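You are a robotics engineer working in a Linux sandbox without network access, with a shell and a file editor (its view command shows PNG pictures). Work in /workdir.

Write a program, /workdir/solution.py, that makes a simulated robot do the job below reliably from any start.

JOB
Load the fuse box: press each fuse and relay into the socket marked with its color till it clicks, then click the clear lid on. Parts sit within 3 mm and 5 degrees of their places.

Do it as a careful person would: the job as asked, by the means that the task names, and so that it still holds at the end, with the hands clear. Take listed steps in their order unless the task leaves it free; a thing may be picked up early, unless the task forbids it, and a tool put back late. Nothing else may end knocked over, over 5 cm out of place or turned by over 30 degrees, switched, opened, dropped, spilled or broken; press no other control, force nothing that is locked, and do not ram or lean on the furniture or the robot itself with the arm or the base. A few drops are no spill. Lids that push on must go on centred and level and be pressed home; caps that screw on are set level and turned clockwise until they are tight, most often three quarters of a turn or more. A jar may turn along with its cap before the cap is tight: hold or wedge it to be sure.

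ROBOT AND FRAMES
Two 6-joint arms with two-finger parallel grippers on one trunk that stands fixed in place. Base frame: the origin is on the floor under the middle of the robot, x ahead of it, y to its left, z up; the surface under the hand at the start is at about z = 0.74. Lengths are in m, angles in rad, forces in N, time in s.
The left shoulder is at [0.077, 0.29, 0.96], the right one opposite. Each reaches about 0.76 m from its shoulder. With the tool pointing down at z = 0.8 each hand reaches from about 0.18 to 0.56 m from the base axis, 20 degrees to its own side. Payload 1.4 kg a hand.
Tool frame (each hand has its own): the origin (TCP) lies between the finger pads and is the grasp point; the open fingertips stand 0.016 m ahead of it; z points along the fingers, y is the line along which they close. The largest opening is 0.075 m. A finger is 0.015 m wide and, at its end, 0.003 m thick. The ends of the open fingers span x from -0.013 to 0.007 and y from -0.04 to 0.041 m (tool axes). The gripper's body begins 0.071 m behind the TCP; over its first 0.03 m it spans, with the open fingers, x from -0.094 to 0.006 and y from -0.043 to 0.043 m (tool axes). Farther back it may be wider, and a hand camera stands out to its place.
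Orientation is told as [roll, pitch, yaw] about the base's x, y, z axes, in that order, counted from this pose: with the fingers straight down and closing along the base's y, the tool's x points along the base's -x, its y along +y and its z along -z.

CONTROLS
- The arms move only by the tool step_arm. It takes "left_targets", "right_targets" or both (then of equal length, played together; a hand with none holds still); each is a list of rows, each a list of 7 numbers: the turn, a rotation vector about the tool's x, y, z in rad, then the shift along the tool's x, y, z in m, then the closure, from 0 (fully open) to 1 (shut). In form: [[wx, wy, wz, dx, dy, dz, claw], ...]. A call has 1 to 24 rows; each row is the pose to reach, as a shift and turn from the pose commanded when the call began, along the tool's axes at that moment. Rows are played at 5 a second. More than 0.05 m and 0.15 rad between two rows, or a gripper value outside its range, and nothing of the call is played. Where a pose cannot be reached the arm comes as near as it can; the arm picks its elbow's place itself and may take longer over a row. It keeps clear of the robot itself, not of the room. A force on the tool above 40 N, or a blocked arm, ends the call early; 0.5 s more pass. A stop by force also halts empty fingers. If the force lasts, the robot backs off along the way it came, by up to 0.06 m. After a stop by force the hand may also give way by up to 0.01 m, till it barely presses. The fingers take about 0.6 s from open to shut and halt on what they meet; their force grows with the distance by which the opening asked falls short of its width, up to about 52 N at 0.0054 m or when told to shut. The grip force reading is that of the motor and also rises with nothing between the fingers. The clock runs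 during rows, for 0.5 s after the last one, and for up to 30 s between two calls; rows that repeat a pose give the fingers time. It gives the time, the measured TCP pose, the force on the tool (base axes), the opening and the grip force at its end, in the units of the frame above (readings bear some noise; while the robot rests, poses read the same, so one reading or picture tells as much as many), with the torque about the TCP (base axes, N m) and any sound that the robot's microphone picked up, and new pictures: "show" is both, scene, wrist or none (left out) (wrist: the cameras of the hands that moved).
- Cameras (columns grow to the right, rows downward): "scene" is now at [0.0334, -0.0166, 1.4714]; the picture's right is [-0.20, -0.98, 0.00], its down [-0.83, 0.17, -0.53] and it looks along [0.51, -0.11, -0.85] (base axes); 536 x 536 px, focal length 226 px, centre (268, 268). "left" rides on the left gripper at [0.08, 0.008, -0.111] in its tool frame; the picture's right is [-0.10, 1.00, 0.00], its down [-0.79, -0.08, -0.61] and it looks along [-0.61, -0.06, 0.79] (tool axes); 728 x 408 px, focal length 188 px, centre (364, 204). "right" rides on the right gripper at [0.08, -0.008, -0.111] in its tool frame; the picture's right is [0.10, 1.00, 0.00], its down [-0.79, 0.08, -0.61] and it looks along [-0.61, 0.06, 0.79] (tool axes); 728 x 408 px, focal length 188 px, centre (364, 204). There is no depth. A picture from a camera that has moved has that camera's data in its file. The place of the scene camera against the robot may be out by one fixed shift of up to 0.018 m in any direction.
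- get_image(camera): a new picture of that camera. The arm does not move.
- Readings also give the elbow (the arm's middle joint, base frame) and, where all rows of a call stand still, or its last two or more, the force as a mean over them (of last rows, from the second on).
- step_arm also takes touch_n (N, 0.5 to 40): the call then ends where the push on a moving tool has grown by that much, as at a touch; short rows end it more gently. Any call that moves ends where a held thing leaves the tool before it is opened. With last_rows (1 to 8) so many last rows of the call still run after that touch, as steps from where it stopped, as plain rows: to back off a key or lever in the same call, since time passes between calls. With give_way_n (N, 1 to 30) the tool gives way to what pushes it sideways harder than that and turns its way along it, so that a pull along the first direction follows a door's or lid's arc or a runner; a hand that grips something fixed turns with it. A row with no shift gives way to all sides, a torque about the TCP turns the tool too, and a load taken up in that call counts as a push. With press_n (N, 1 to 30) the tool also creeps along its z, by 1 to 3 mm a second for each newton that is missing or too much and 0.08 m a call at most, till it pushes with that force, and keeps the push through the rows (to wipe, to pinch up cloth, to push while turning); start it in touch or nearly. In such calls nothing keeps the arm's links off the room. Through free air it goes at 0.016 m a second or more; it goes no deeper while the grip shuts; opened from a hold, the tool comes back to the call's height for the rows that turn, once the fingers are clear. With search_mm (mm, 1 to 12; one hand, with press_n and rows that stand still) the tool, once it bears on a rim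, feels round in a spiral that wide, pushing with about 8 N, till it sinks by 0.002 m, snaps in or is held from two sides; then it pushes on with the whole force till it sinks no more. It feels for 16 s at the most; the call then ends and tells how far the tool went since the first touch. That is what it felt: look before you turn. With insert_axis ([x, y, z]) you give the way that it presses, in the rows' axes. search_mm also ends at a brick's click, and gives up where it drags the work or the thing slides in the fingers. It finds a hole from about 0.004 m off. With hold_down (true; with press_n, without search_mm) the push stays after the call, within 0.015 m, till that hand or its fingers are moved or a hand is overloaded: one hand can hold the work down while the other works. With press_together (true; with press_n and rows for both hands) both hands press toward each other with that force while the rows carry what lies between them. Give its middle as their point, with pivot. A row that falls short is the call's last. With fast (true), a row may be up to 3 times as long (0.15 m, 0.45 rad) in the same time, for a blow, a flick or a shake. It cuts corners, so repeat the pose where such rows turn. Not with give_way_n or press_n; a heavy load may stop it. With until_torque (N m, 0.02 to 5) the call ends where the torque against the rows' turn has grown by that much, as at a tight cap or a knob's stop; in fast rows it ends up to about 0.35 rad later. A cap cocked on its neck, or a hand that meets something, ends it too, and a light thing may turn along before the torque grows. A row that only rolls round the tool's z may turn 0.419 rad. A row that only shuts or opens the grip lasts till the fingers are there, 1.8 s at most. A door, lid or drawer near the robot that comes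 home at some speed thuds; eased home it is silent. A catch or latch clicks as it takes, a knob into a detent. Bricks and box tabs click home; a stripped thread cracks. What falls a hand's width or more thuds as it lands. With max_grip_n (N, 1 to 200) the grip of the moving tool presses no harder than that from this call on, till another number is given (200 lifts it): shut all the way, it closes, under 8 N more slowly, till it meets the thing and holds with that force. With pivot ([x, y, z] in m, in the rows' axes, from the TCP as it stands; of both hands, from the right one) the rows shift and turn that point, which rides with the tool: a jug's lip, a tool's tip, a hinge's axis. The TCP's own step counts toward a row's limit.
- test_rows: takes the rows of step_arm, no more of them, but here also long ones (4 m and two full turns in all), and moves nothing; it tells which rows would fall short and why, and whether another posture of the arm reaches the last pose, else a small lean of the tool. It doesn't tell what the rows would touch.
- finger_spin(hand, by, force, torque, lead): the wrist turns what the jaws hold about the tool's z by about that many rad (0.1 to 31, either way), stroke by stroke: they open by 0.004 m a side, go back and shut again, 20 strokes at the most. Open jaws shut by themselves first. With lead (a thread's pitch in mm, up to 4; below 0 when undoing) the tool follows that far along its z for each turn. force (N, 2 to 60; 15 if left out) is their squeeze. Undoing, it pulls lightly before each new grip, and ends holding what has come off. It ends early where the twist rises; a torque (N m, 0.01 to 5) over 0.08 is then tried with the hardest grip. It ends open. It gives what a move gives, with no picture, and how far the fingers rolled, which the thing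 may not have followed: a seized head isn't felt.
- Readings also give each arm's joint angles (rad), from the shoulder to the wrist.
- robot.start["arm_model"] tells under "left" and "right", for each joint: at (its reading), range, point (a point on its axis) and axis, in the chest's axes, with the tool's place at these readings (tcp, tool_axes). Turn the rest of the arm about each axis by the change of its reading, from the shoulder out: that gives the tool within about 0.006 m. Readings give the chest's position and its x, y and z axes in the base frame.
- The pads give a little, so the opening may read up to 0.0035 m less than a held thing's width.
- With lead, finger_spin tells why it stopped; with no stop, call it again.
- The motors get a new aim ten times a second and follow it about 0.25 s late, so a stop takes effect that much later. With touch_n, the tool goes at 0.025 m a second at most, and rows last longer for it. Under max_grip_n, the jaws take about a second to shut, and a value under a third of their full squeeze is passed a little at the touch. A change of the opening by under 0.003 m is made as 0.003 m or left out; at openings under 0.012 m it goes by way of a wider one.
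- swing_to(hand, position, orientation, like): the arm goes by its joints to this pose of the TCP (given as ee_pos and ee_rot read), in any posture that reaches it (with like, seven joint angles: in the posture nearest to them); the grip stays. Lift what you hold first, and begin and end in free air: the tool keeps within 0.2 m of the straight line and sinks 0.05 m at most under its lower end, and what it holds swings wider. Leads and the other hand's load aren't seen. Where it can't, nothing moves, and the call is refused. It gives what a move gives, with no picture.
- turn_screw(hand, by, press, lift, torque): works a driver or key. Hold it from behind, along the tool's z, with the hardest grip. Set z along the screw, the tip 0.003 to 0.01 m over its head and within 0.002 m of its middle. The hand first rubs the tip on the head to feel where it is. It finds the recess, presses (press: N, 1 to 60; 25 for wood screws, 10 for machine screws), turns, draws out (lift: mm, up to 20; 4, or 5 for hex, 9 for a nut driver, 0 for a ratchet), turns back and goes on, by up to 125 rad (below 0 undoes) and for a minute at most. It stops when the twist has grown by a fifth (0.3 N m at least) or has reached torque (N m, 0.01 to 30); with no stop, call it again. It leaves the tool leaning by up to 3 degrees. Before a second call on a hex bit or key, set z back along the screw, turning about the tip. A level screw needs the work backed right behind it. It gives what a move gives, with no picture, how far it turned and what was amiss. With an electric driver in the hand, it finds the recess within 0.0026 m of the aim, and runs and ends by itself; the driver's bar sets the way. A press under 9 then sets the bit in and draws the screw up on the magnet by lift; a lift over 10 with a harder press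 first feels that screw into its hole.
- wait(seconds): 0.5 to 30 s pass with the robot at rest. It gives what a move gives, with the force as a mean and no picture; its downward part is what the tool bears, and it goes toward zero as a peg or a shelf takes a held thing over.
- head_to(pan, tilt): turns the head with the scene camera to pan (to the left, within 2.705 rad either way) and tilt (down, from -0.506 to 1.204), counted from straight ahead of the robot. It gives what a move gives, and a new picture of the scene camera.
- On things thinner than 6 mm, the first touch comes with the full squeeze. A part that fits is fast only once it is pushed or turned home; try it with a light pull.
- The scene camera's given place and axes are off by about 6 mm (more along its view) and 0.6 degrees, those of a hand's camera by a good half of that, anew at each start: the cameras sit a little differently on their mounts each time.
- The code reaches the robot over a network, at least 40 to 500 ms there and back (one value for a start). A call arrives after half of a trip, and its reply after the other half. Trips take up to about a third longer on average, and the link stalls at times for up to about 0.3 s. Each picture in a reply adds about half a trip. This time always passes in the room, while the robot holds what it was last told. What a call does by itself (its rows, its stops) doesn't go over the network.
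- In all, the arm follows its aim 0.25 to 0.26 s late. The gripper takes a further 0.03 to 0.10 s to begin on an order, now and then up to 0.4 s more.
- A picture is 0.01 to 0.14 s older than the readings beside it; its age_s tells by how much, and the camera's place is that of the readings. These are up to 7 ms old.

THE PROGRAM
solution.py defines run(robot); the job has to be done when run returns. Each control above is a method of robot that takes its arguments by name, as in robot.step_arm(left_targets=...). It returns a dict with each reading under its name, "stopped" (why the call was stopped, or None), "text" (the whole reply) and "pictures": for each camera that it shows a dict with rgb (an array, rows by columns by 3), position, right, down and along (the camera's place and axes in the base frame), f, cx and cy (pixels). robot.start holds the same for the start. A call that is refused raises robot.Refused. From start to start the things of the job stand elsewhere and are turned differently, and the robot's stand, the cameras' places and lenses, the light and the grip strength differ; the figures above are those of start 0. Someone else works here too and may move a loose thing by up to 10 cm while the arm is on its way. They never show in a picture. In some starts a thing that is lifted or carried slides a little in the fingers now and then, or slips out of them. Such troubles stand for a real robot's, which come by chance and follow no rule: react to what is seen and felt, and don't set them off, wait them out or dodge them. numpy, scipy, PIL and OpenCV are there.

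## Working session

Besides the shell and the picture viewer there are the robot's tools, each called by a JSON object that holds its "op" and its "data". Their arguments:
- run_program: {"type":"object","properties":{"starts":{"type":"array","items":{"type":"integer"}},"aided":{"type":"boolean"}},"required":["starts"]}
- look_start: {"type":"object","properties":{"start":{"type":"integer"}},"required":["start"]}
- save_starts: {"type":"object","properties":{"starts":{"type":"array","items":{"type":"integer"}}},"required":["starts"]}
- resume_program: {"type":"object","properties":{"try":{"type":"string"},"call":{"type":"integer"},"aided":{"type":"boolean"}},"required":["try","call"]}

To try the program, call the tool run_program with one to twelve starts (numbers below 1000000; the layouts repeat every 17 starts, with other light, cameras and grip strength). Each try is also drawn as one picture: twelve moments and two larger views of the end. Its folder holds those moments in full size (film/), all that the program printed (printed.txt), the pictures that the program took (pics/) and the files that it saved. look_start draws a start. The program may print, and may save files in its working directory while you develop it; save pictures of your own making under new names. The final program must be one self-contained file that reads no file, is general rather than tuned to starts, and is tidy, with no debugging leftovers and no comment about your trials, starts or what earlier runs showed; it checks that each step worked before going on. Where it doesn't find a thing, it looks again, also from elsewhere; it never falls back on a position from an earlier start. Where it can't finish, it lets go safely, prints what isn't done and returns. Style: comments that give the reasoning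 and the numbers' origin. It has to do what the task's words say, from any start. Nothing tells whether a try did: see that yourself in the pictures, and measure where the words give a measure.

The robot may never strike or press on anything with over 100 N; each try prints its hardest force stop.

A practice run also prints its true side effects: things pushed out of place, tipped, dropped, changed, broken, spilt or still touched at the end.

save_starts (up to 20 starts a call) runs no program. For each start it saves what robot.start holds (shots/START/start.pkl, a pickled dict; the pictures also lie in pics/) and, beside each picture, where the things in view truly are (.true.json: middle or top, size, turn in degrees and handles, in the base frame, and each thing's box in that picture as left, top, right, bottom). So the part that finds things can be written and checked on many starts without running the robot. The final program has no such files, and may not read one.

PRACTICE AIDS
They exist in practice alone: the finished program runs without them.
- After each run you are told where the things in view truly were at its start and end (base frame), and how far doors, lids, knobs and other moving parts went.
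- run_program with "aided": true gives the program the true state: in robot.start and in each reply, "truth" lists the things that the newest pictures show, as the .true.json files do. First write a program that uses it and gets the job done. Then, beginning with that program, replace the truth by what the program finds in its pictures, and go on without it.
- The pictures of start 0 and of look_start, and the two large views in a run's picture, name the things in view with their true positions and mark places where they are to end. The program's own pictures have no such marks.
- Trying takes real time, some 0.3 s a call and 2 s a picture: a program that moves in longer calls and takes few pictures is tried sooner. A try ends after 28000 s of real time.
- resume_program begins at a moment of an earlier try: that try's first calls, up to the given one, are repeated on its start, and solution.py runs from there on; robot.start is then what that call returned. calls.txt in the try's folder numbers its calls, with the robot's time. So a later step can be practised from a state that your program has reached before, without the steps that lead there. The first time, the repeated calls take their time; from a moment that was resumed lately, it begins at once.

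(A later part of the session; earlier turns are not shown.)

```bash
cd /workdir; cat src/60_survey.py src/70_grasps.py
```

```text
# ---------------------------------------------------------------- surveying the table

# Bare metal and glare pass for a faint white or grey part, so those have to show better than others.
# The teal relay's flanks mirror the mat, and nothing else looks like it.
LEAST_FIT = (dict.fromkeys(FUSE_COLOURS | RELAY_COLOURS, 0.18)
             | {"fan": 0.06, "white": 0.6, "horn": 0.42, "clear": 0.55})


def park(rig, side):
    if np.abs(rig.angles(side) - rig.PARKED[side]).max() > 0.1:
        rig.travel(side, rig.PARKED[side])
        rig.hands[side].sure = False      # so that no error of the aim can build up over many moves


def calibrate(rig, side):
    """Look at the panel from at least four postures that differ widely; returns the pictures."""
    postures, views = [rig.PARKED[side]], []
    for _ in range(14):
        unsure = np.sqrt(rig.calibration.covariance.diagonal()[Calibration.BENCH[3:]])
        lost = unsure.max() > 0.02
        target = RANDOM.normal(size=3) * unsure * (0.6 if len(postures) > 1 else 0)
        angles, _ = rig.viewpoints(side, target, (0.27, 0.36) if lost else (0.19, 0.34), (55 if lost else 35, 90), 9000)
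        if not len(angles):
            continue
        novelty = norm((angles[:, None] - postures) * [2, 2, 1.5, 1, 1, 0.6]).min(1)
        postures.append(angles[novelty.argmax() if views else novelty.argmin()])
        rig.travel(side, postures[-1])
        view = rig.look(side)
        if view.found.get("panel", 0) > 0.55:
            views.append(view)
        if len(views) >= 4 and rig.calibration.fit_fingers(views):
            rig.frames = rig.calibration.frames()
            return views
    raise Setback(f"the {side} camera does not find the fuse panel")


def table_spots(rig, step=0.035):
    """Bench points that cover the table as far as the arms reach, at the height of a lying fuse."""
    x, y = grid(np.arange(-0.24, 0.3, step), np.arange(-0.52, 0.52, step))
    spots = np.c_[x, y, 0 * x]
    spots[:, 2] = surface_height(spots) + 0.006
    across = apply(inv(rig.frames["base"]), spots)[:, 1]
    return spots[(LEAFLET.distance(spots) > 0.005) & (across > -0.66) & (across < 0.43)]


def cover(rig, side, spots, views, most, need=2.0):
    """Take pictures, the most useful first, till each spot has been seen well `need` times."""
    def worth(view):
        return np.clip((sharpness(view, spots) - 0.35) / 0.45, 0, 1)     # 0.8 px/mm shows a fuse's blades

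    missing = np.full(len(spots), need) - sum(worth(view) for view in views)
    trial = View(rig.robot.start["pictures"][side], side)
    trial.hands, taken = rig.hands_in_view(side)[:1], []
    while len(taken) < most and (missing > 0.3).any():
        angles, cameras = rig.viewpoints(side, spots[missing > 0.3], (0.17, 0.33), (35, 90), 4000)
        gains = []
        for goal, trial.camera in zip(angles, cameras):
            gains.append(np.minimum(worth(trial), np.maximum(missing, 0) ** 2 / need).sum()
                         / (4 + np.abs(goal - rig.angles(side)).max()) * 4)
        if max(gains, default=0) < 0.02 * len(spots):
            break
        rig.travel(side, angles[np.argmax(gains)])
        taken.append(rig.look(side))
        missing = missing - worth(taken[-1])
    return taken


def colour_cast(views, spots):
    """A camera's colour cast, from the mat in its pictures."""
    mat = spots[spots[:, 2] < BOARD_Z * MM]
    colours = np.vstack([sample(view.smooth, view.project(mat))[sharpness(view, mat) > 0.4] for view in views])
    return np.median(chroma(colours), 0) - chroma(SURFACE_COLOURS["mat"])


def find_parts(rig, parts, views):
    """Set the poses of the parts that the pictures show.

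    The lid goes first, since through it the board looks as grey as a relay; white and brown go
    last, since glare gives other parts those colours.
    """
    spots, parts = table_spots(rig, SPOT_STEP), sorted(parts, key=lambda part: (part.name in ("white", "brown"), part.kind == "fuse"))
    for part in parts:
        part.pose, part.visits = None, 0
    for group in ([part for part in parts if part.kind == "lid"], [part for part in parts if part.kind != "lid"]):
        for part, places in zip(group, candidates(group, views, spots, rig.resting()) if group else []):
            places = [place for place in places if all(norm(place - decoy) > 0.025 for decoy in part.decoys)]
            at, fit, _ = locate(part, places, views, rig.occluders(), 1.5)[0]
            part.pose = at if fit > (0.5 if part.kind == "lid" else min(LEAST_FIT[part.name], 0.12)) else None


def survey(rig):
    """Calibrate both arms, picture the whole table and find the parts."""
    views = []
    park(rig, "left")
    for side in SIDES[::-1]:
        own = calibrate(rig, side)
        spots = table_spots(rig)
        across = apply(inv(rig.frames["base"]), spots)[:, 1]
        own += cover(rig, side, spots[across < -0.1] if side == "right" else spots[across > -0.3], views + own, 6)
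        rig.hands[side].cast[:] = colour_cast(own, spots)
        views += own
        park(rig, side)
    find_parts(rig, rig.loose, views)
    rig.unseen = []
    return views


def aim_camera(rig, side, place, distance, elevation, merit):
    """Bring a camera to the clear viewpoint of a place that `merit` rates best, for the least travel."""
    trial = View(rig.robot.start["pictures"][side], side)
    own, others = rig.hands_in_view(side)[:1], rig.arm_shapes(other(side), False)
    for spare in (0.07, 0.2):
        angles, cameras = rig.viewpoints(side, place, distance + np.array([0, spare]), elevation, 12000, 300)
        merits = []
        for goal, trial.camera in zip(angles, cameras):
            trial.hands = own + [(inv(trial.camera) @ frame, solid) for frame, solid in others]
            merits.append(merit(trial) / norm(trial.camera[:3, 3] - place) / (3 + np.abs(goal - rig.angles(side)).max()))
        if max(merits, default=0) > 0.1:
            return rig.travel(side, angles[np.argmax(merits)])
    raise Setback(f"the {side} camera finds no viewpoint")


def close_look(rig, side, part, earlier):
    """A picture of a resting part from close by, and from a direction unlike those of earlier ones."""
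    place, size, things = part.pose[:3, 3], part.solid.high[0], rig.occluders([part])
    probes = place + corners((-1, 1), (-1, 1), (0.5,)) * size / MM

    def merit(view):
        sight = unit(view.camera[:3, 3] - place)
        novelty = min([norm(unit(old.camera[:3, 3] - place) - sight) for old in earlier] + [1.0])
        return view.sees(probes, things).mean() ** 3 * (0.1 + novelty)

    aim_camera(rig, side, place, 0.08 + 2 * size, (35, 85), merit)
    return rig.look(side)


def nearer_side(rig, place):
    """The arm to look at a place with. The left one does most of the picking, so it is favoured."""
    left, right = (norm(apply(rig.frames["base"], ARM_BASE[side][None])[0] - place) for side in SIDES)
    return "left" if left < max(right, 0.62) else "right"


def search(rig, part):
    """Find a part anew: first round the place where it was last, then on the whole table."""
    spots = table_spots(rig)
    for radius in (0.15, 2.0) if part.pose is not None else (2.0,):
        near = spots[norm(spots - (0 if part.pose is None else part.pose[:3, 3])) < radius]
        sides, views = np.array([nearer_side(rig, spot) for spot in near]), []
        for side in np.unique(sides).tolist():
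            park(rig, other(side))
            views += cover(rig, side, near[sides == side], views, 6)
        find_parts(rig, [part], views)
        if part.pose is not None:
            return
    part.decoys = []
    raise Setback(f"the {part} is nowhere to be seen")


def inspect(rig, part):
    """Make sure of a resting part's pose in pictures from close by, searching for it if it has gone."""
    if part.pose is not None and part.visits >= 4:
        # What has resisted four tries at one place may only look like the part.
        part.decoys.append(part.pose[:3, 3])
        part.pose = None
    for _ in range(4):
        if part.pose is None:
            search(rig, part)
        side, views = nearer_side(rig, part.pose[:3, 3]), []
        park(rig, other(side))
        while len(views) < 5:
            views.append(close_look(rig, side, part, views))
            if len(views) > 1:
                at, part.fit, lead = locate(part, [part.pose[:3, 3]], views, rig.occluders([part]), 0.7)[0]
                if part.fit > LEAST_FIT[part.name]:
                    moved, part.pose = norm(at[:3, 3] - part.pose[:3, 3]) > 0.012, at
                    part.visits *= not moved
                    if (lead > 300 and not moved) or len(views) == 5:
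                        part.visits += 1
                        return
                elif len(views) > 2 or part.fit < LEAST_FIT[part.name] / 3:
                    break
        part.decoys.append(part.pose[:3, 3])
        search(rig, part)
    raise Setback(f"the {part} does not show clearly")
# ---------------------------------------------------------------- choosing grasps

PAD = np.stack(grid(np.arange(-7, 7, 2), [0], np.arange(-11, 16, 2)), -1) * MM      # 4 square mm for each spot
FINGER_ENDS = corners((FINGER_PROFILE[0][1], FINGER_FRONT), (0,), (FINGER_TIP,))
HALF_TURN = turn(2, [0, np.pi])          # every part fits its place both ways round


class Grasps:
    """Poses of the tool in a part's frame, each with its width, the stroke that a finger opens beyond that, and a merit."""

    def __init__(self, poses, widths, strokes, merits):
        self.poses, self.widths, self.strokes, self.merits = poses, widths, strokes, merits

    def __len__(self):
        return len(self.merits)

    def __getitem__(self, keep):
        return Grasps(*(column[keep] for column in vars(self).values()))

    def __add__(self, more):
        return Grasps(*map(np.concatenate, zip(vars(self).values(), vars(more).values())))

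    def rated(self, bonus):
        return Grasps(self.poses, self.widths, self.strokes, self.merits + bonus)

    def best(self, count):
        """The best few, with some chance in it so that they differ, and a second try differs from the first."""
        return self[np.argsort(-self.merits - RANDOM.normal(size=len(self)) * 0.08)[:count]]


def grasps_across(part, frames, leans):
    """Grasps that close along the y axes of frames in the part, leaning (degrees) about those axes."""
    lean, dx, dz = grid(leans * DEG, np.arange(-12, 13, 3) * MM, np.arange(-26, 5, 1.5) * MM)
    found = []
    for frame in frames:
        reach = part.span @ frame[:3, 1]
        poses = frame @ turn(1, lean) @ TOOL_DOWN @ shift(np.c_[dx, 0 * dx + (reach.max() + reach.min()) / 2, dz])
        spots = apply(poses, PAD)
        touch = within(spots, -part.half, part.half)
        area, middle = 4 * touch.sum(1), (spots * touch[..., None]).sum(1) / (touch.sum(1, keepdims=True) + 1e-9)
        # Much pad on the body forgives an error of the aim; pads near the pins' line make the push straight.
        merits = np.minimum(area / 110, 1) + area / 800 - norm(middle[:, :2]) / 0.03
        found.append(Grasps(poses, 0 * dx + np.ptp(reach), 0 * dx, merits)[area > 45])
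    return functools.reduce(Grasps.__add__, found)


def grip_width(part, in_hand):
    return np.ptp(part.span @ in_hand[1, :3])


def square_grasps(part):
    return grasps_across(part, turn(2, np.arange(4) * np.pi / 2), np.arange(0, 360, 10))


def side_angle(part, directions):
    """How far directions in the part's frame are from the normal of a side that it should lie on."""
    return np.arccos(np.clip(np.abs(directions[..., int(part.kind == "fuse"):2]).max(-1), 0, 1))


def carrying_grasps(part):
    """Grasps at any yaw, which are good enough to carry a part to a better place and to lay it on its side."""
    main = part.pose[:2, np.abs(part.pose[2, :3]).argmin()]
    yaws = np.arctan2(main[1], main[0]) + np.arange(0, 360, 15) * DEG
    grasps = grasps_across(part, pose(part.pose[:3, :3].T) @ turn(2, yaws), np.arange(-70, 41, 7.5))
    closing = np.abs(grasps.poses[:, :3, 1])
    # A skew part turns as the fingers shut, and pin ends give less hold than a face.
    return grasps.rated(-1.5 * np.arccos(np.minimum(closing.max(1), 1)) - 0.5 * closing[:, 2] ** 2
                        - 3 * np.maximum(side_angle(part, grasps.poses[:, :3, 2]) - 45 * DEG, 0))


def feasible(rig, side, part, at, grasps, strokes, floor, most=500):
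    """The grasps that can be made from above on a part at a pose, each with the widest stroke that has room.

    The fingertips stay `floor` above the body's underside.
    """
    tools = at @ grasps.poses
    lowest = apply(tools, FINGER_ENDS)[..., 2].min(1) - apply(at, part.body.box)[:, 2].min()
    grasps = grasps[(lowest > floor) & (tools[:, 2, 2] < -0.3) & (np.abs(tools[:, 2, 1]) < 0.6)]
    tools = at @ grasps.poses
    room = np.minimum(rig.room(side, tools), rig.room(side, shift(UP * PICK_RISE) @ tools))
    grasps = grasps.rated(2 * np.minimum(room, 0.25) - 0.5 * (1 + tools[:, 2, 2]))[room > 0.02].best(4 * most)
    things = rig.scenery([part])
    gaps = separation(at @ grasps.poses, BODY, things, 0.015)
    grasps = grasps.rated(gaps / 0.03)[gaps > 0.004].best(2 * most)
    grasps.strokes[:] = 0
    for stroke, width in itertools.product(strokes, np.unique(grasps.widths.round(3))):
        rest = np.flatnonzero((grasps.strokes == 0) & (grasps.widths.round(3) == width))
        gaps = separation(at @ grasps.poses[rest], hand_shape(width, 0, stroke + 0.001), things, 0.003)
        grasps.strokes[rest[gaps > 0.0003]] = stroke
    return grasps.rated(grasps.strokes / 0.008)[grasps.strokes > 0].best(most)


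def pick_grasps(rig, side, part, grasps):
    return feasible(rig, side, part, part.pose, grasps, (0.008, 0.005, 0.003, 0.002), 0.0005)


def pushing_grasps(rig, side, part):
    """Grasps with which the part can be pressed into its socket: by its head, and a fuse by its broad faces."""
    grasps = square_grasps(part)
    grasps = grasps[(grasps.poses[:, 2, 2] < -np.cos(36 * DEG)) & (grasps.widths < 2.1 * part.half[1])]
    grasps = grasps.rated(-0.3 * (grasps.widths > 0.05))          # the handle's rounded ends hold the lid less squarely
    return functools.reduce(Grasps.__add__, [feasible(rig, side, part, socket, grasps, [RELEASE], 0.004, 150)
                                             for socket in rig.frames["panel"] @ part.socket @ HALF_TURN])


def shared_grasps(gives, takes, most=2500):
    """Pairs of grasps with which one hand can take the part from the other, and their merits; the best come first."""
    gives, takes = (grasps[index] for grasps, index in zip((gives, takes), grid(np.arange(len(gives)), np.arange(len(takes)))))
    merits, apart = gives.merits + takes.merits, (gives.poses[:, :3, 2] * takes.poses[:, :3, 2]).sum(1) < 0.35
    keep = np.flatnonzero(apart)
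    keep = keep[np.argsort(-merits[keep] - RANDOM.normal(size=len(keep)) * 0.4)[:most]]
    gives, takes, gaps = gives[keep], takes[keep], np.full(len(keep), 0.006)
    widths = np.c_[gives.widths, takes.widths].round(3)
    for pair, (back, away) in itertools.product(np.unique(widths, axis=0), [(0, 0), (0.015, 0), (0, 0.015)]):
        rest = np.flatnonzero((widths == pair).all(1) & (gaps > 0.0015))
        relative = shift(UP * away) @ inv(gives.poses[rest]) @ takes.poses[rest] @ shift(-UP * back)
        giver = [(np.eye(4), hand_shape(pair[0], stroke=RELEASE))]
        gaps[rest] = np.minimum(gaps[rest], separation(relative, hand_shape(pair[1], stroke=2 * RELEASE), giver, 0.006))
    merits = merits[keep] + gaps / 0.006
    order = np.argsort(-merits)
    order = order[gaps[order] > 0.0015]
    return gives[order], takes[order], merits[order]


def meeting_places(rig, giver, give, take, count=12000):
    """Poses of a part, low over the table between the arms, at which both hands can hold it; the best come first."""
    places = rig.frames["base"] @ pose(Rotation.random(count, RANDOM).as_matrix(),
                                       RANDOM.uniform((0.3, -0.08, 0.8), (0.44, 0.08, 0.92), (count, 3)))
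    places = places[np.maximum((places @ give)[:, 2, 2], (places @ take)[:, 2, 2]) < 0]
    room = np.min([rig.room(side, places @ grasp @ shift(-UP * back)) for back in (0, STAND_OFF)
                   for side, grasp in ((giver, give), (other(giver), take))], 0)
    order = np.argsort(2 * places[:, 2, 3] - np.minimum(room, 0.5))[:80]
    places = places[order[room[order] > 0.1]]
    for grasp in (give, take, take @ shift(-UP * STAND_OFF)):
        places = places[separation(places @ grasp, hand_shape(0.05), rig.scenery()) > 0.02]
    return places


def free_places(rig, side, part, count=6000):
    """Tool poses that lay the held part on its side on the bare mat between the arms; the best come first.

    The lid is too large for that, and goes back to where it was taken from.
    """
    if part.kind == "lid":
        return (shift(0.002 * UP) @ part.taken_from @ inv(part.pose))[None]
    spots = apply(rig.frames["base"], RANDOM.uniform((0.27, -0.04, 0), (0.37, 0.2, 0), (count, 3)))
    tools = (turn(2, RANDOM.uniform(-np.pi, np.pi, count)) @ turn(1, RANDOM.uniform(-55, 35, count) * DEG)
             @ turn(0, RANDOM.normal(size=count) * 0.1) @ TOOL_DOWN)
    lowest = np.minimum(apply(tools @ part.pose, part.solid.points)[..., 2].min(1), apply(tools, FINGER_ENDS)[..., 2].min(1))
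    spots[:, 2] = MAT_Z * MM + 0.01
    space = clearance(spots[:, None], rig.scenery()[1:], 0.075)
    tools[:, :3, 3] = spots - (tools @ part.pose)[:, :3, 3]
    tools[:, 2, 3] = MAT_Z * MM + 0.002 - lowest
    room = np.minimum(rig.room(side, tools), rig.room(side, shift(UP * PICK_RISE) @ tools))
    # For a hand-over, the left hand has to take it again with the fingers' straight edge toward its head.
    laid = tools @ part.pose
    again = rig.room("left", shift(spots) @ turn(2, np.arctan2(-laid[:, 1, 2], -laid[:, 0, 2])) @ TOOL_DOWN)
    merits = space / 0.05 + np.minimum(room, 0.3) + 2 * np.clip(again, 0, 0.4) - 2 * side_angle(part, laid[:, 2, :3])
    order = np.argsort(-merits)
    tools = tools[order[room[order] > 0.08][:400]]
    return tools[(separation(tools, BODY, rig.scenery()) > 0.008)
                 & (separation(tools, hand_shape(rig.hands[side].opening, 0, 3 * RELEASE), rig.scenery()) > 0)]


def drag_moves(rig, side, part, count=20000):
    """Start and end poses of shut fingertips that draw a part by its top to where it is easier to take; and merits."""
    top = apply(part.pose, part.solid.points)[:, 2].max()
    tools = pose(Rotation.random(count, RANDOM).as_matrix())
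    tools = tools[tools[:, 2, 2] < -np.cos(65 * DEG)]
    ends = apply(tools, corners((-8, 7), (-3, 3), (FINGER_TIP,)))
    weights = np.exp(-(ends[..., 2:] - ends[..., 2:].min(1, keepdims=True)) / 0.002)
    tools[:, :3, 3] = part.pose[:3, 3] - (ends * weights).sum(1) / weights.sum(1)
    tools[:, 2, 3] = top - ends[..., 2].min(1)
    tools = tools[rig.room(side, tools) > 0.03][:600]
    things, base = rig.scenery([part]), apply(rig.frames["base"], ARM_BASE[side][None])[0]
    tools = tools[separation(tools, hand_shape(0), things) > 0.004]
    if not len(tools):
        return tools, tools, np.zeros(0)
    ways = apply(turn(2, RANDOM.uniform(-np.pi, np.pi, 600)), np.array([[1.0, 0, 0]]))[:, 0] * RANDOM.uniform(0.025, 0.06, (600, 1))
    tools, goals = tools[RANDOM.integers(len(tools), size=600)], part.pose[:3, 3] + ways
    good = (rig.room(side, shift(ways) @ tools) > 0.03) & (np.abs(surface_height(goals) - surface_height(part.pose[None, :3, 3])) < 0.001)
    for share in (0.25, 0.5, 0.75, 1):
        good[good] = ((separation(shift(share * ways[good]) @ tools[good], hand_shape(0), things) > 0.004)
                      & (separation(shift(share * ways[good] + UP * 0.004) @ part.pose, part.solid, things) > 0))
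    # What lies beside the part is judged on a ring at its height, which the surface under it does not touch.
    around = apply(turn(2, np.arange(12) * np.pi / 6), np.array([[0.022, 0, 0.006], [0.034, 0, 0.006]])).reshape(-1, 3)
    crowding = (clearance((goals[:, None] + around)[:, :, None], things) < 0.001).mean(1)
    merits = -np.maximum(norm((goals - base)[:, :2]), 0.5) / 0.05 - 4 * crowding + tools[:, 2, 2] * -0.5
    return tools[good], shift(ways[good]) @ tools[good], merits[good]
```

```bash
cd /workdir; cat src/80_steps.py src/90_job.py
```

```text
# ---------------------------------------------------------------- handling the parts

def squared(part, in_hand):
    """A pose in the hand as the pads leave it: midway between them, with a face flat on each."""
    axis = in_hand[:3, np.abs(in_hand[1, :3]).argmax()]
    axis = axis * np.sign(axis[1])
    swing = untwist(np.r_[unit(np.cross(axis, [0, 1, 0])) * np.arccos(min(axis[1], 1)), 0, 0, 0])
    return pose(swing[:3, :3] @ in_hand[:3, :3], in_hand[:3, 3] * [1, 0, 1])


def fit_held(part, tool, views, things, doubt):
    """A held part's pose in the hand as pictures show it, and the sightings of it.

    It may have slid along the pads and turned between them, or lie a little skew in them; `doubt` scales how far.
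    """
    sigma, steps, start = doubt * np.array([0.025, 0.06, 0.025, 0.002, 0.0007 / doubt, 0.002]), np.zeros(6), part.pose
    spread = sigma[:, None] * np.kron(np.eye(2), start[:3, :3])
    by_edges, share = fit_outline(part, tool @ start, spread, views, things)
    if part.kind == "lid":
        return inv(tool) @ by_edges, []

    def placed(tries):
        moved = untwist(tries * sigma)
        return pose(moved[..., :3, :3] @ start[:3, :3], start[:3, 3] + moved[..., :3, 3])

    for width in (1.0, 0.5, 0.5 / doubt):
        seen = [Sighting(view, part, tool @ placed(steps), things) for view in views]
        for one in seen:
            one.learn(tool @ placed(steps + width * RANDOM.normal(size=(40, 6))))
        steps, _ = maximise(lambda tries: sum(one.rate(tool @ placed(tries), blades=True) for one in seen) - 12 * (tries ** 2).sum(1),
                            steps, 1.5 * width * np.eye(6), first=800, rounds=7, crowd=120)
    # Colour can be fooled by a face that glares, and edges by what lies behind; the better outline wins.
    by_colour, colour_share = polish(part, tool @ placed(steps), tool @ start, spread, views, things)
    return inv(tool) @ (by_edges if share > colour_share + 0.02 else by_colour), seen


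def measure(rig, side, views, doubt):
    part = rig.hands[side].held
    part.pose, seen = fit_held(part, rig.frames[side], views, rig.occluders([part]), doubt)
    return seen


def reorient(part, tool, seen):
    """Correct which way round a held part is. Only clear signs overrule what the close looks told."""
    options = part.pose @ part.lookalikes
    scores = np.array([sum(one.detail(tool @ option) + 2 * one.printed(tool @ option) for one in seen) for option in options])
    part.pose = options[(scores - np.where(part.lookalikes[:, 2, 2] > 0.5, 30 * (np.abs(part.lookalikes[:, 0, 0]) < 0.5), 600)).argmax()]


def last_look(rig, side, part):
    """Check from right above that nobody has moved a part, and correct its place."""
    view, things = rig.look(side), rig.occluders([part])
    if part.kind == "lid":
        at, fit = fit_outline(part, part.pose, np.diag([0.01, 0.01, 0.015, 0.002, 0.002, 0.001]), [view], things)
        there = fit > 0.5
    else:
        seen = [Sighting(view, part, part.pose, things)]
        if seen[0].worth(part.pose) < 200:
            return
        at, _ = best_pose(seen, part.pose, (0, 0, 0.03, 0.003, 0.003, 0), first=500, rounds=5, crowd=60, elite=5)
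        there = quality(at, seen) > 0.25 * part.fit - 0.05
    # One picture in the hand's own shade can mislead, so it does not overrule close looks that agree twice.
    change = (at - part.pose)[:3, 3]
    if there and norm(change) < (0.008 if part.visits < 2 else 0.012):
        part.pose[:3, 3] += 0.7 * change
    elif part.visits < 2:
        raise Setback(f"the {part} is not where it was")


def take_hold(rig, side, part, grasp, force=200):
    """Grasp a resting part from above."""
    hand, rig.subject = rig.hands[side], part
    park(rig, other(side))
    rig.grip(side, grasp.widths + 2 * grasp.strokes)
    rig.travel(side, rig.angles(side, shift(UP * PICK_RISE) @ part.pose @ grasp.poses))
    last_look(rig, side, part)
    goal = part.pose @ grasp.poses
    clear = apply(part.pose, part.body.box)[:, 2].max() + 0.003 - apply(goal, FINGER_ENDS)[:, 2].min()
    rig.settle(side, shift(UP * np.clip(clear, 0.004, 0.025)) @ goal, (0.0015, 0.0015, 0.003), 3)
    rig.settle(side, shift(UP * -0.0005) @ goal, (0.003, 0.003, 0.002), 2)
    if rig.frames[side][2, 3] > goal[2, 3] + 0.004:
        raise Setback(f"the {side} fingers came down on something beside the {part}")
    rig.grip(side, 0, force)
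    # The pads give by up to 3.5 mm; a skew part may turn to its least width.
    if not (grasp.widths - 0.005 if force == 200 else 0.005) < hand.opening < grasp.widths + 0.003:
        rig.grip(side, grasp.widths + 2 * grasp.strokes)
        raise Setback(f"the {side} fingers did not shut on the {part}")
    hand.held, part.taken_from, part.pose = part, part.pose, inv(rig.frames[side]) @ part.pose
    part.visits, part.decoys = 0, []
    if force == 200:
        part.pose = squared(part, part.pose)


def pick(rig, side, part, grasp, force=200):
    take_hold(rig, side, part, grasp, force)
    if not rig.rise(side):
        raise Setback(f"the {part} did not come free")


def lay_down(rig, side):
    """Put the held part on the bare mat, where it is easy to take again."""
    part = rig.hands[side].held
    park(rig, other(side))
    tools = free_places(rig, side, part)
    if not len(tools):
        raise Setback(f"there is no free place for the {part}")
    tool = tools[np.abs(rig.angles(side, tools[:8]) - rig.angles(side)).max(1).argmin()]
    rig.travel(side, rig.angles(side, shift(UP * PICK_RISE) @ tool))
    rig.settle(side, tool, (0.01, 0.01, 0.002), 2)
    rig.let_go(side, 2.5 * RELEASE)
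    part.pose = lay(part, part.pose)
    rig.rise(side)


def drag(rig, side, part, start, end):
    """Draw a part along by pressing the shut fingertips on its top; the rubber grips better than the table."""
    park(rig, other(side))
    rig.grip(side, 0)
    rig.travel(side, rig.angles(side, shift(UP * 0.025) @ start))
    rig.look(side)
    rig.settle(side, shift(UP * 0.004) @ start, (0.002, 0.002, 0.004), 3)
    rig.slide(side, start, 0.1, 4.0)
    rig.slide(side, end, 0.15, 4.0)
    part.pose = shift((rig.frames[side] - start)[:3, 3] * [1, 1, 0]) @ part.pose
    rig.rise(side)


def best_meeting(rig, giver, gives, takes):
    """The best two grasps for a hand-over that both arms can reach: (merit, give, take, places); or None."""
    gives, takes, merits = shared_grasps(gives, takes)
    for k in range(min(len(merits), 12)):
        places = meeting_places(rig, giver, gives.poses[k], takes.poses[k])
        if len(places):
            return merits[k], gives[k], takes[k], places


def hand_over(rig, giver):
    """Pass the held part to the other hand, which takes it by its head."""
    taker, part = other(giver), rig.hands[giver].held
    pushing, take = pushing_grasps(rig, taker, part), None
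    for _ in range(4):
        give = Grasps(inv(part.pose)[None], grip_width(part, part.pose)[None], np.zeros(1), np.zeros(1))
        # Once the hands face each other, a grasp near the first one saves moving both again.
        near = [] if take is None else shared_grasps(give, pushing[np.abs(pushing.poses - take.poses)[:, :3, :3].max((1, 2)) < 0.2])[1]
        near = near[rig.room(taker, rig.frames[giver] @ part.pose @ near.poses) > 0.04] if len(near) else []
        if len(near):
            break
        meeting = best_meeting(rig, giver, give, pushing)
        if not meeting:
            raise Setback(f"the {part} cannot be handed over as it is held")
        _, _, take, places = meeting
        if rig.gaps(giver, rig.angles(giver, places[:1] @ give.poses))[0] < rig.TRAVEL_MARGIN:
            park(rig, taker)
        rig.travel(giver, rig.angles(giver, places[0] @ give.poses[0]))
        rig.grip(taker, take.widths + 4 * RELEASE)
        rig.travel(taker, rig.angles(taker, rig.frames[giver] @ part.pose @ take.poses @ shift(-UP * STAND_OFF)))
        seen = measure(rig, giver, [rig.look(side) for side in SIDES], 1.5)
        reorient(part, rig.frames[giver], seen)
    else:
        raise Setback(f"the hands do not agree on the {part}")
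    take, at = near[0], rig.frames[giver] @ part.pose
    rig.settle(taker, at @ take.poses @ shift(-UP * 0.02), (0.002,) * 3, 2)
    rig.settle(taker, at @ take.poses, (0.0015,) * 3, 3)
    rig.grip(taker, 0)
    if abs(rig.hands[taker].opening + 0.001 - take.widths) > 0.004:
        rig.grip(taker, take.widths + 4 * RELEASE)
        rig.slide(taker, rig.frames[taker] @ shift(-UP * STAND_OFF))
        raise Setback(f"the {taker} fingers did not shut on the {part}")
    rig.let_go(giver)
    rig.hands[taker].held, part.pose = part, squared(part, inv(rig.frames[taker]) @ part.pose)
    rig.slide(giver, rig.frames[giver] @ shift(-UP * STAND_OFF))


def watch(rig, side, part, at):
    """Bring a free hand's camera to where it sees the other's part side-on, with the panel's marks round it."""
    probes = apply(at, np.vstack(part.pins + [part.body.box]) * 1.1)
    marks, things = apply(rig.frames["panel"], PANEL_SPOTS), rig.occluders([part])

    def merit(view):
        sight = unit(view.camera[:3, 3] - at[:3, 3])
        return (view.sees(probes, things).mean() ** 2 * (0.1 + (sight @ rig.frames[other(side)][:3, 1]) ** 2) * (1.1 - sight[2] ** 2)
                * min(view.sees(marks, things).sum() / 90, 1) ** 2 * 3)

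    aim_camera(rig, side, at[:3, 3], 0.07 + 1.5 * part.solid.high[0], (12, 60), merit)


class Insertion:
    """Presses the part in one hand into its socket, while the other hand's camera watches."""

    def __init__(self, rig, side):
        self.rig, self.side, self.watcher, self.part = rig, side, other(side), rig.hands[side].held
        sockets = self.part.socket @ HALF_TURN
        self.socket = sockets[rig.room(side, rig.frames["panel"] @ sockets @ inv(self.part.pose)).argmax()]

    def tool(self, height, lean=(0, 0, 0)):
        """The tool's pose with the part that high over its seat, and leaning by a rotation vector about its foot."""
        foot = self.socket[:3, 3] * [1, 1, 0]
        moved = untwist(np.r_[lean, foot + UP * height]) @ shift(-foot)
        return self.rig.frames["panel"] @ moved @ self.socket @ inv(self.part.pose)

    def height(self):
        return (inv(self.rig.frames["panel"] @ self.socket) @ self.rig.frames[self.side] @ self.part.pose)[2, 3]

    def measure(self, doubt=1.0):
        measure(self.rig, self.side, [self.rig.look(self.watcher), self.rig.look(self.side)], doubt)

    def check(self, doubt=1.0):
        """Measure, and make sure that the hand can still bring the part home as it holds it."""
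        self.measure(doubt)
        rig, side, home = self.rig, self.side, self.tool(0)
        if rig.room(side, home) < -0.02 or separation(home[None], hand_shape(rig.hands[side].opening), rig.scenery())[0] < -0.001:
            raise Setback(f"the {self.part} sits too awkwardly in the {side} hand")

    def approach(self):
        # The lid has to come in over the seated relays, which stand 26 mm high.
        rig, side, part = self.rig, self.side, self.part
        above = rig.angles(side, self.tool(part.depth + (0.04 if part.kind == "lid" else 0.014)))
        if rig.gaps(side, above[None], rig.arm_shapes(self.watcher))[0] < 0.03:
            park(rig, self.watcher)
        rig.travel(side, above)
        watch(rig, self.watcher, part, rig.frames["panel"] @ shift(UP * (part.depth + 0.005)) @ self.socket)
        self.check(2.0)

    def enter(self):
        """Line the pins up just over their slots and lower them in; if they stand on the rim, feel for the slots."""
        rig, side, rim = self.rig, self.side, self.part.depth
        for _ in range(3):
            rig.settle(side, self.tool(rim + 0.005), (0.002,) * 3, 2)
            self.check()
            rig.settle(side, self.tool(rim + 0.002), (0.0007, 0.0005, 0.0015))
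            rig.slide(side, self.tool(rim - 0.006), 0.08, 3)
            if self.height() > rim - 0.004:
                rig.feel_in(side)
            if self.height() < rim - 0.004:
                return
            rig.rise(side, 0.007)
        raise Setback(f"the {self.part} does not find its socket")

    def press(self):
        """Press ever harder till the click, let go, and judge by the click and by how high the part stands.

        The click takes 13 to 23 N. A part that leans by 3 degrees stops short of it, so it is rocked as well.
        """
        rig, side, part = self.rig, self.side, self.part
        circle = turn(2, np.arange(7) * np.pi / 3)[:, :3, 0] * DEG
        strokes = [(force, 0 * UP) for force in (6, 11, 16, 21, 26)] + [(23, lean) for lean in 3 * circle]
        for force, lean in strokes + [(30, 0 * UP), (34, 0 * UP)] + [(30, lean) for lean in 5 * circle]:
            if part.clicked or not rig.slide(side, self.tool(0, lean), 0.3, force):
                break
        rig.slide(side, self.tool(0), 0.3)
        self.measure()
        # The clips hold even a part that has not clicked so well that a pull would lift the panel. So it stays
        # there to be pressed anew, and after three rounds either sign of being home has to do.
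        signs = [part.clicked, self.height() < 0.003]
        part.presses += 1
        part.seated = all(signs) or (any(signs) and part.presses >= 3)
        if not part.seated:
            raise Setback(f"the {part} does not click home")
        rig.let_go(side)
        part.pose = rig.frames["panel"] @ part.socket
        rig.rise(side)


def insert(rig, side, entered=False):
    insertion = Insertion(rig, side)
    if entered:
        watch(rig, insertion.watcher, insertion.part, rig.frames[side] @ insertion.part.pose)
    else:
        insertion.part.clicked = False
        insertion.approach()
        insertion.enter()
    insertion.press()
# ---------------------------------------------------------------- the job

def stands_in_socket(rig, part, at):
    """Whether a part at a pose has its pins in their slots; it must not be pulled on then."""
    offset = inv(rig.frames["panel"] @ part.socket) @ at
    return norm(offset[:2, 3]) < 0.003 and offset[2, 3] < part.depth - 0.004 and min(abs(offset[0, 0]), offset[2, 2]) > 0.99


def advance(rig, part):
    """Take a resting part to its socket, or else to a place from which that can be done."""
    inspect(rig, part)
    entered = stands_in_socket(rig, part, part.pose)
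    pushing, plans = {side: pushing_grasps(rig, side, part) for side in SIDES}, []
    for side in SIDES:
        direct = pick_grasps(rig, side, part, pushing[side]).best(1)
        if len(direct):
            plans.append((direct.merits[0] + 3, side, direct[0], False))
        elif len(pushing[other(side)]) and part.kind != "lid" and not entered:
            meeting = best_meeting(rig, side, pick_grasps(rig, side, part, square_grasps(part)), pushing[other(side)])
            plans += [(meeting[0], side, meeting[1], True)] if meeting else []
    merit, side, grasp, passed = max(plans, key=lambda plan: plan[0], default=(0, None, None, None))
    if entered and not plans:
        raise Setback(f"neither hand can press the {part} home")
    if entered:
        take_hold(rig, side, part, grasp)
        insert(rig, side, entered)
    elif merit < 4.5:
        relocate(rig, part)
    else:
        pick(rig, side, part, grasp)
        if passed:
            hand_over(rig, side)
        insert(rig, other(side) if passed else side)


def relocate(rig, part):
    """Carry a part to the free mat; one that no hand can take well is drawn nearer first."""
    plans = []
    if part.kind != "lid":
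        grasps = carrying_grasps(part)
        plans = [(best.merits[0], side, best[0]) for side in SIDES for best in [pick_grasps(rig, side, part, grasps).best(1)] if len(best)]
    merit, side, grasp = max(plans, key=lambda plan: plan[0], default=(0, None, None))
    if merit < 1.0:
        moves = [(merits.max(), hand, starts[merits.argmax()], ends[merits.argmax()])
                 for hand in SIDES for starts, ends, merits in [drag_moves(rig, hand, part)] if len(merits)]
        if moves:
            _, hand, start, end = max(moves, key=lambda move: move[0])
            return drag(rig, hand, part, start, end)
    if not plans:
        raise Setback(f"neither hand can get at the {part}")
    pick(rig, side, part, grasp, 20)
    lay_down(rig, side)


def behind_panel(part):
    """There the hand has to reach over the sockets, which it cannot do once they are filled."""
    return not part.seated and part.pose is not None and part.pose[0, 3] > 0.055 and abs(part.pose[1, 3]) < 0.17


def fetch(rig, part):
    inspect(rig, part)
    if behind_panel(part):
        relocate(rig, part)


def stow(rig, side):
    """Bring a hand clear, laying down what it holds."""
    part = rig.hands[side].held
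    if part and stands_in_socket(rig, part, rig.frames[side] @ part.pose):
        rig.let_go(side)
    if rig.gaps(side, rig.angles(side)[None])[0] < rig.TRAVEL_MARGIN:
        rig.withdraw(side)
    if rig.hands[side].held:
        lay_down(rig, side)
    park(rig, side)


def recover(rig):
    """Empty the hands and park them. One arm may be in the other's way, so they take turns."""
    for side in sorted(SIDES, key=lambda side: rig.hands[side].held is not None) * 3:
        try:
            stow(rig, side)
        except TROUBLES as trouble:
            print(trouble)


def attempt(rig, step, *args):
    """Whether a step worked. If not, the arms are made ready for the next one."""
    try:
        if any(hand.held for hand in rig.hands.values()):
            raise Setback("a hand is not free")
        step(rig, *args)
        return True
    except TROUBLES as trouble:
        print(trouble)
        recover(rig)
        return False


def seat(rig, parts):
    """A part that gives trouble waits till the others are out of its way."""
    for part in parts * 3:
        for _ in range(4):
            if not part.seated:
                attempt(rig, advance, part)
    return all(part.seated for part in parts)


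def run(robot):
    rig = Rig(robot)
    *parts, lid = rig.loose = all_parts()
    if any(attempt(rig, survey) for _ in range(3)):
        for part in rig.loose[::-1]:
            if part.pose is None:
                attempt(rig, search, part)
        for part in parts * 3:
            if behind_panel(part):
                attempt(rig, fetch, part)
        # From right to left, so that seated parts never hide the next socket from the left camera.
        if seat(rig, sorted(parts, key=lambda part: part.socket[1, 3])):
            seat(rig, [lid])
    recover(rig)
    undone = [str(part) for part in rig.loose if not (part.seated and part.clicked)]
    print("Not clicked in: " + ", ".join(undone) if undone else "All fuses and relays are in, and the lid is on.")
```

```bash
cd /workdir; ls runs | tail -40; grep -c "" runs/0{24,25,31}*/printed.txt; grep -H "slipped" runs/02[0-9]*/printed.txt runs/03*/printed.txt | cut -c1-200; cat hooks.py | head -120
```

```text
021_start1
022_start34
022_start35
022_start36
022_start37
022_start38
022_start39
023_start36
023_start37
023_start38
023_start39
024_start40
024_start41
024_start42
024_start43
024_start44
024_start45
024_start46
024_start47
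024_start48
024_start49
024_start50
024_start55
025_start51
025_start52
025_start54
025_start56
026_start52
027_start52
028_start52
029_start52
030_start52
031_start57
031_start58
031_start60
031_start61
031_start62
031_start63
031_start69
031_start73
runs/024_start40/printed.txt:1
runs/024_start41/printed.txt:1
runs/024_start42/printed.txt:3
runs/024_start43/printed.txt:1
runs/024_start44/printed.txt:24
runs/024_start45/printed.txt:4
runs/024_start46/printed.txt:2
runs/024_start47/printed.txt:7
runs/024_start48/printed.txt:2
runs/024_start49/printed.txt:10
runs/024_start50/printed.txt:2
runs/024_start55/printed.txt:3
runs/025_start51/printed.txt:1
runs/025_start52/printed.txt:26
runs/025_start54/printed.txt:1
runs/025_start56/printed.txt:3
runs/031_start57/printed.txt:1
runs/031_start58/printed.txt:1
runs/031_start60/printed.txt:6
runs/031_start61/printed.txt:7
runs/031_start62/printed.txt:18
runs/031_start63/printed.txt:13
runs/031_start69/printed.txt:2
runs/031_start73/printed.txt:1
runs/024_start47/printed.txt:the pump relay slipped out of the right hand
runs/031_start60/printed.txt:the fan relay slipped out of the left hand
runs/031_start61/printed.txt:the brown fuse slipped out of the right hand
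runs/031_start61/printed.txt:the green fuse slipped out of the right hand
runs/031_start61/printed.txt:the clear lid slipped out of the right hand
runs/031_start62/printed.txt:the fan relay slipped out of the right hand
runs/031_start62/printed.txt:the red fuse slipped out of the right hand
runs/031_start62/printed.txt:the clear lid slipped out of the right hand
runs/031_start63/printed.txt:the pump relay slipped out of the right hand
runs/031_start63/printed.txt:the white fuse slipped out of the right hand
"""dev only: logging round the robot"""
import sys,os,time,pickle,copy,traceback;sys.path.insert(0,'/workdir')
import fusebox as F,numpy as np
np.set_printoptions(precision=1,suppress=True,linewidth=200)
KEYS={'taken','heard',"right joints allow a turn about the tool's z of","left joints allow a turn about the tool's z of",'left_mean force','right_mean force'}
START=int(os.getcwd().split('start')[-1]) if 'start' in os.getcwd() else -1
R=[None]
class Proxy:
    def __init__(s,robot): s.r=robot;s.Refused=robot.Refused;s.start=robot.start;s.n=0;s.t=0;s.truth={};s.calls=[];s.note(robot.start);R[0]=s
    def note(s,o):
        s.t=o.get('t',s.t);s.last=o
        for x in o.get('truth') or []: s.truth[x['name']]=dict(x,n=s.n)
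    def __getattr__(s,k):
        f=getattr(s.r,k)
        def g(**kw):
            s.n+=1
            try: o=f(**kw)
            except s.Refused as e: log('REFUSED',k,str(e)[:200]);raise
            s.note(o)
            new=set(o)-KEYS
            if new: KEYS.update(new);log('new keys',{k:o[k] for k in new}) if s.n>3 else 0
            if o.get('stopped') or any(w in o['text'] for w in('out of reach','heard')):
                log('!',o.get('stopped'),[l[:200] for l in o['text'].split('\n') if any(w in l for w in('out of reach','heard'))])
            return o
        return g
def log(*a):
    with open('log.txt','a') as f: print('[%d %.0f]'%(R[0].n,R[0].t),*a,file=f)
F.print=lambda *a:(log('>>',*a),print(*a))
def strip(v):
    v=copy.copy(v);v.rgb=None;v.hands=[(f,s.tag) for f,s in v.hands if hasattr(s,'tag')];return v
VIEWS=[];EVENTS=[]
_hs=F.hand_solid
def hs(*a):
    s=_hs(*a);s.tag=a;return s
F.hand_solid=hs;F.LINK.tag='link'
def world(rig,p):
    for s,h in rig.hands.items():
        if h.held is p: return rig.frames[s]@p.pose
    return p.pose
def true(p):
    T=R[0].truth;t=T.get({'fuse':p.name+' maxi fuse','relay':p.name+' relay','lid':'fuse box lid'}[p.kind])
    if t is None or 'black fuse panel' not in T: return None
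    return dict(t,c=np.array(t['centre'])-T['black fuse panel']['centre']-[0,0,.02])
def err(rig,p):
    t,at=true(p),world(rig,p)
    if at is None: return 'None'
    if t is None: return 'at%s'%(at[:3,3]*1e3).round()
    c=F.apply(at,np.array([[0,0,(p.tip[0,2]+p.half[2])/2]]))[0]
    y=' yaw %.1f/%d q%.2f'%(np.degrees(np.arctan2(at[1,1],at[0,1]))%180,t['yaw']%180,p.fit) if p.kind=='lid' else ''
    return 'at%s e%s tilt %.1f/%d%s%s'%((c*1e3).round(),(c-t['c'])*1e3,np.degrees(np.arccos(np.clip(at[2,2],-1,1))),t['tilt'],y,' old'*(t['n']<R[0].n))
_look=F.Rig.look
def look(rig,side,*a,**k):
    before=rig.frames[side];v=_look(rig,side,*a,**k);v.n=rig.robot.n;v.innov=F.twist(F.inv(before)@rig.frames[side])*1e3;v.index=len(VIEWS)
    v.frames={k:np.array(x) for k,x in rig.frames.items()};v.open={s:h.opening for s,h in rig.hands.items()}
    v.parts={p.name:None if p.pose is None else np.array(world(rig,p)) for p in rig.loose};v.true={p.name:true(p) for p in rig.loose}
    if F.norm(v.innov[3:])>4 and rig.robot.t>110: log('  innov',side,v.innov[3:],v.found)
    VIEWS.append(strip(v));return v
F.Rig.look=look
def wrap(name,before=None,after=None):
    if not hasattr(F,name): return
    f=getattr(F,name)
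    def g(*a,**k):
        c=before(*a,**k) if before else None
        o=f(*a,**k)
        if after: after(c,o,*a,**k)
        return o
    setattr(F,name,g)
def gd(g):
    G=g.poses;return 'w%.0f s%.0f m%.1f y%s z%s p%s'%(g.widths*1e3,g.strokes*1e3,g.merits,G[:3,1].round(1),G[:3,2].round(1),(G[:3,3]*1e3).round())
wrap('inspect',lambda rig,p:len(VIEWS),lambda c,o,rig,p:log('INSPECT',p,'v%d-%d q%.2f'%(c,len(VIEWS)-1,p.fit),err(rig,p)))
wrap('search',lambda rig,p:log(' search',p,'q%.2f'%p.fit),lambda c,o,rig,p:log(' found',err(rig,p)))
wrap('pick',lambda rig,s,p,g,*a:log(' pick',s,gd(g),a),lambda c,o,rig,s,p,*a:log(' picked w%.1f'%(rig.hands[s].opening*1e3),err(rig,p)))
wrap('lay_down',lambda rig,s:rig.hands[s].held,lambda p,o,rig,s:log(' laid',err(rig,p)))
wrap('drag',lambda rig,s,p,a,b:log(' drag',s,(b-a)[:3,3]*1e3,err(rig,p)),lambda c,o,rig,s,p,*a:log(' dragged',err(rig,p)))
wrap('hand_over',lambda rig,s:rig.hands[s].held,lambda p,o,rig,s:log(' passed w%.1f'%(rig.hands[F.other(s)].opening*1e3),(F.inv(p.pose)[:3,3]*1e3).round(),F.inv(p.pose)[:3,2].round(1),err(rig,p)))
wrap('insert',lambda rig,s,*a:rig.hands[s].held,lambda p,o,rig,*a:log(' SEATED',p,err(rig,p)))
def m_after(c,o,rig,s,views,doubt):
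    p=rig.hands[s].held;d=F.twist(F.pose(p.pose[:3,:3]@c[:3,:3].T,p.pose[:3,3]-c[:3,3]))
    EVENTS.append(dict(kind='measure',side=s,views=[v.index for v in views],name=p.name,before=c,after=p.pose.copy(),tool=rig.frames[s].copy(),true=true(p),doubt=doubt,seated=[q.name for q in rig.loose if q.seated]))
    log('  measure#%d d'%(len(EVENTS)-1),d[:3]/F.DEG,d[3:]*1e3,err(rig,p),' '.join('%.2f'%v.found.get('panel',0) for v in views))
wrap('measure',lambda rig,s,*a:rig.hands[s].held.pose.copy(),m_after)
wrap('reorient',lambda p,*a:p.pose.copy(),lambda c,o,p,tool,seen:log('  reorient',(F.inv(c)@p.pose)[:3,[0,2]].T.ravel().round().astype(int),[[int(sum(s.printed(tool@c@k) for s in seen)),int(sum(s.pinned(tool@c@k).sum() for s in seen))] for k in (np.eye(4),F.turn(2,np.pi/2),F.turn(0,np.pi))]) if p.kind=='relay' or not np.allclose(c,p.pose) else 0)
_slide=F.Rig.slide
def slide(rig,side,goal,pace=.4,push=0.):
    o=_slide(rig,side,goal,pace,push);p=rig.hands[side].held
    if push and p and (push<4 or p.clicked or push>20): log('   push %.0f'%push,err(rig,p),rig.hands[side].force)
    if 0: log('   TEXT',[l[:300] for l in rig.robot.last['text'].split('\n') if not any(l.startswith(w) for w in('left','chest','head','t:','right_j','right_elb'))])
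    return o
F.Rig.slide=slide
def checkpoint(rig):
    r,rig.robot=rig.robot,None;pickle.dump(rig,open('ck%d.pkl'%r.n,'wb'));rig.robot=r;save(truth=r.truth)
def restore(robot,path):
    rig=pickle.load(open(path,'rb'));rig.robot=robot;rig.subject=None;robot.n=int(path.split('ck')[-1][:-4]);robot.start=dict(robot.start,pictures=pickle.load(open('/workdir/shots/0/start.pkl','rb'))['pictures'])
    for p,q in zip(rig.loose,F.all_parts()): p.__dict__={**q.__dict__,**{k:p.__dict__[k] for k in('pose','seated','fit','decoys','taken_from','visits','clicked','presses') if k in p.__dict__}}
    return rig
wrap('survey',None,lambda c,o,rig:(log('survey',[(p.name,err(rig,p)) for p in rig.loose if p.pose is None or (true(p) and F.norm(p.pose[:3,3]-true(p)['c'])>.015)]),checkpoint(rig)))
wrap('attempt',None,lambda c,o,rig,*a:checkpoint(rig))
def save(**kw): pickle.dump(dict(views=VIEWS,events=EVENTS,**kw),open('log.pkl','wb'))

_abs=F.Rig.absorb
def absorb(rig,reply):
    for s,h in rig.hands.items(): h.force=np.array(reply[s+'_force'])
    return _abs(rig,reply)
F.Rig.absorb=absorb
_feel=F.Rig.feel_in
def feel(rig,side):
    p=rig.hands[side].held;_feel(rig,side);log('   FEEL',err(rig,p),rig.hands[side].force,rig.hands[side].sure)
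F.Rig.feel_in=feel
SENDS=[]
_send=F.Rig.send
def send(rig,side,aims,*a,**k):
    q0=rig.calibration.q[side].copy();h=rig.hands[side];a0=F.inverse(side,h.aim)
    try: return _send(rig,side,aims,*a,**k)
    finally: SENDS.append(dict(n=rig.robot.n,side=side,q0=q0,a0=a0,aims=F.inverse(side,np.array(aims)),q=rig.calibration.q[side].copy(),force=h.force,heading=h.heading.copy(),trim=h.trim.copy(),push=h.push,lost=h.aim is None or not h.sure,held=h.held and h.held.name))
F.Rig.send=send
def save(**kw): pickle.dump(dict(views=VIEWS,events=EVENTS,sends=SENDS,**kw),open('log.pkl','wb'))

_grip=F.Rig.grip
def grip(rig,side,opening,*a):
    _grip(rig,side,opening,*a)
```

```bash
cd /workdir; cp -r src src_bak_031; awk 'length>120 {print FILENAME":"FNR": "length}' src/*.py | tr '\n' ' '; sed -n 120,200p hooks.py; cat devsol.py build.sh
```

```text
src/10_geometry.py:200: 122 src/10_geometry.py:255: 129 src/20_equipment.py:148: 131 src/20_equipment.py:149: 128 src/20_equipment.py:158: 130 src/20_equipment.py:160: 122 src/20_equipment.py:165: 122 src/20_equipment.py:166: 123 src/20_equipment.py:170: 128 src/35_parts.py:14: 127 src/35_parts.py:15: 129 src/35_parts.py:40: 123 src/35_parts.py:56: 125 src/35_parts.py:93: 127 src/35_parts.py:98: 129 src/35_parts.py:103: 129 src/35_parts.py:111: 124 src/35_parts.py:134: 123 src/35_parts.py:143: 124 src/35_parts.py:152: 122 src/35_parts.py:184: 125 src/35_parts.py:185: 121 src/35_parts.py:198: 139 src/35_parts.py:215: 122 src/35_parts.py:231: 129 src/35_parts.py:255: 136 src/35_parts.py:265: 131 src/35_parts.py:269: 129 src/35_parts.py:307: 124 src/35_parts.py:328: 174 src/35_parts.py:331: 122 src/37_lid.py:52: 121 src/37_lid.py:59: 137 src/40_calibration.py:73: 122 src/40_calibration.py:129: 129 src/40_calibration.py:135: 138 src/50_motion.py:24: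 126 src/50_motion.py:138: 128 src/50_motion.py:176: 122 src/50_motion.py:179: 123 src/50_motion.py:183: 122 src/50_motion.py:238: 129 src/50_motion.py:267: 128 src/50_motion.py:276: 124 src/50_motion.py:304: 125 src/50_motion.py:306: 123 src/50_motion.py:307: 124 src/60_survey.py:81: 134 src/60_survey.py:117: 121 src/70_grasps.py:9: 124 src/70_grasps.py:108: 127 src/70_grasps.py:149: 125 src/70_grasps.py:179: 132 src/70_grasps.py:181: 138 src/80_steps.py:30: 134 src/80_steps.py:46: 126 src/80_steps.py:47: 137 src/80_steps.py:144: 135 src/80_steps.py:181: 133 src/80_steps.py:211: 130 src/90_job.py:6: 124 src/90_job.py:41: 139     _grip(rig,side,opening,*a)
    if opening==0 and rig.hands[F.other(side)].held: log('   take w%.1f'%(rig.hands[side].opening*1e3))
F.Rig.grip=grip
_settle=F.Rig.settle
def settle(rig,side,goal,tolerance=(.001,.001,.0015),*a):
    n=rig.robot.n;_settle(rig,side,goal,tolerance,*a);e=(rig.frames[side]-goal)[:3,3]
    if (abs(e)>1.5*np.array(tolerance)).any(): log('   settle',side[0],rig.robot.n-n,e*1e3,rig.hands[side].trim*1e3)
F.Rig.settle=settle

_ll=F.last_look
def ll(rig,side,p):
    before=p.pose.copy()
    try: _ll(rig,side,p)
    finally: EVENTS.append(dict(kind='last',views=[len(VIEWS)-1],name=p.name,before=before,after=p.pose.copy(),true=true(p),fit=p.fit,side=side))
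F.last_look=ll

# ---- fault injection (dev only), by start number
DONE=set()
def once(k):
    if k in DONE: return False
    DONE.add(k);return True
def drop(rig,side):
    log('   INJECT drop',err(rig,rig.hands[side].held));rig.send(side,[rig.hands[side].aim]*2,0.3);rig.send(side,[rig.hands[side].aim]*2,1.)
if START in (60,):
    _s2=F.Rig.slide
    def s2(rig,side,goal,pace=.4,push=0.):
        p=rig.hands[side].held
        return _s2(rig,side,goal,pace,min(push,6) if p and p.presses==0 and p.name in('pump','red','clear','white') else push)
    F.Rig.slide=s2
if START in (61,62,63):
    _ap=F.Insertion.approach
    def ap(s):
        _ap(s)
        if s.part.name in {61:('clear','brown'),62:('red','fan'),63:('white','horn')}[START] and once(s.part.name): drop(s.rig,s.side)
    F.Insertion.approach=ap
    _tr=F.Rig.travel
    def tr(rig,side,goal):
        p=rig.hands[side].held
        if p and p.name in {61:('green',),62:('clear',),63:('clear','pump')}[START] and F.norm(rig.tool(side,goal)[:2,3])<.12 and once(p.name+'t'):
            path=rig.route(side,goal);f={61:.7,62:.5,63:.85}[START];rig.follow(side,np.vstack([path[:-1],path[-2]+f*(path[-1]-path[-2])]));drop(rig,side)
        _tr(rig,side,goal)
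    F.Rig.travel=tr
import sys;sys.path.insert(0,'/workdir')
from hooks import *
def run(robot):
    robot=Proxy(robot)
    try: F.run(robot)
    except Exception: log(traceback.format_exc());raise
    finally: save(truth=robot.truth)
#!/bin/bash
cd /workdir; python3 - <<'P'
import glob
open('fusebox.py','w').write('\n\n'.join(open(f).read().strip('\n')+'\n' for f in sorted(glob.glob('src/*.py'))))
P
python3 -c "import fusebox"
```

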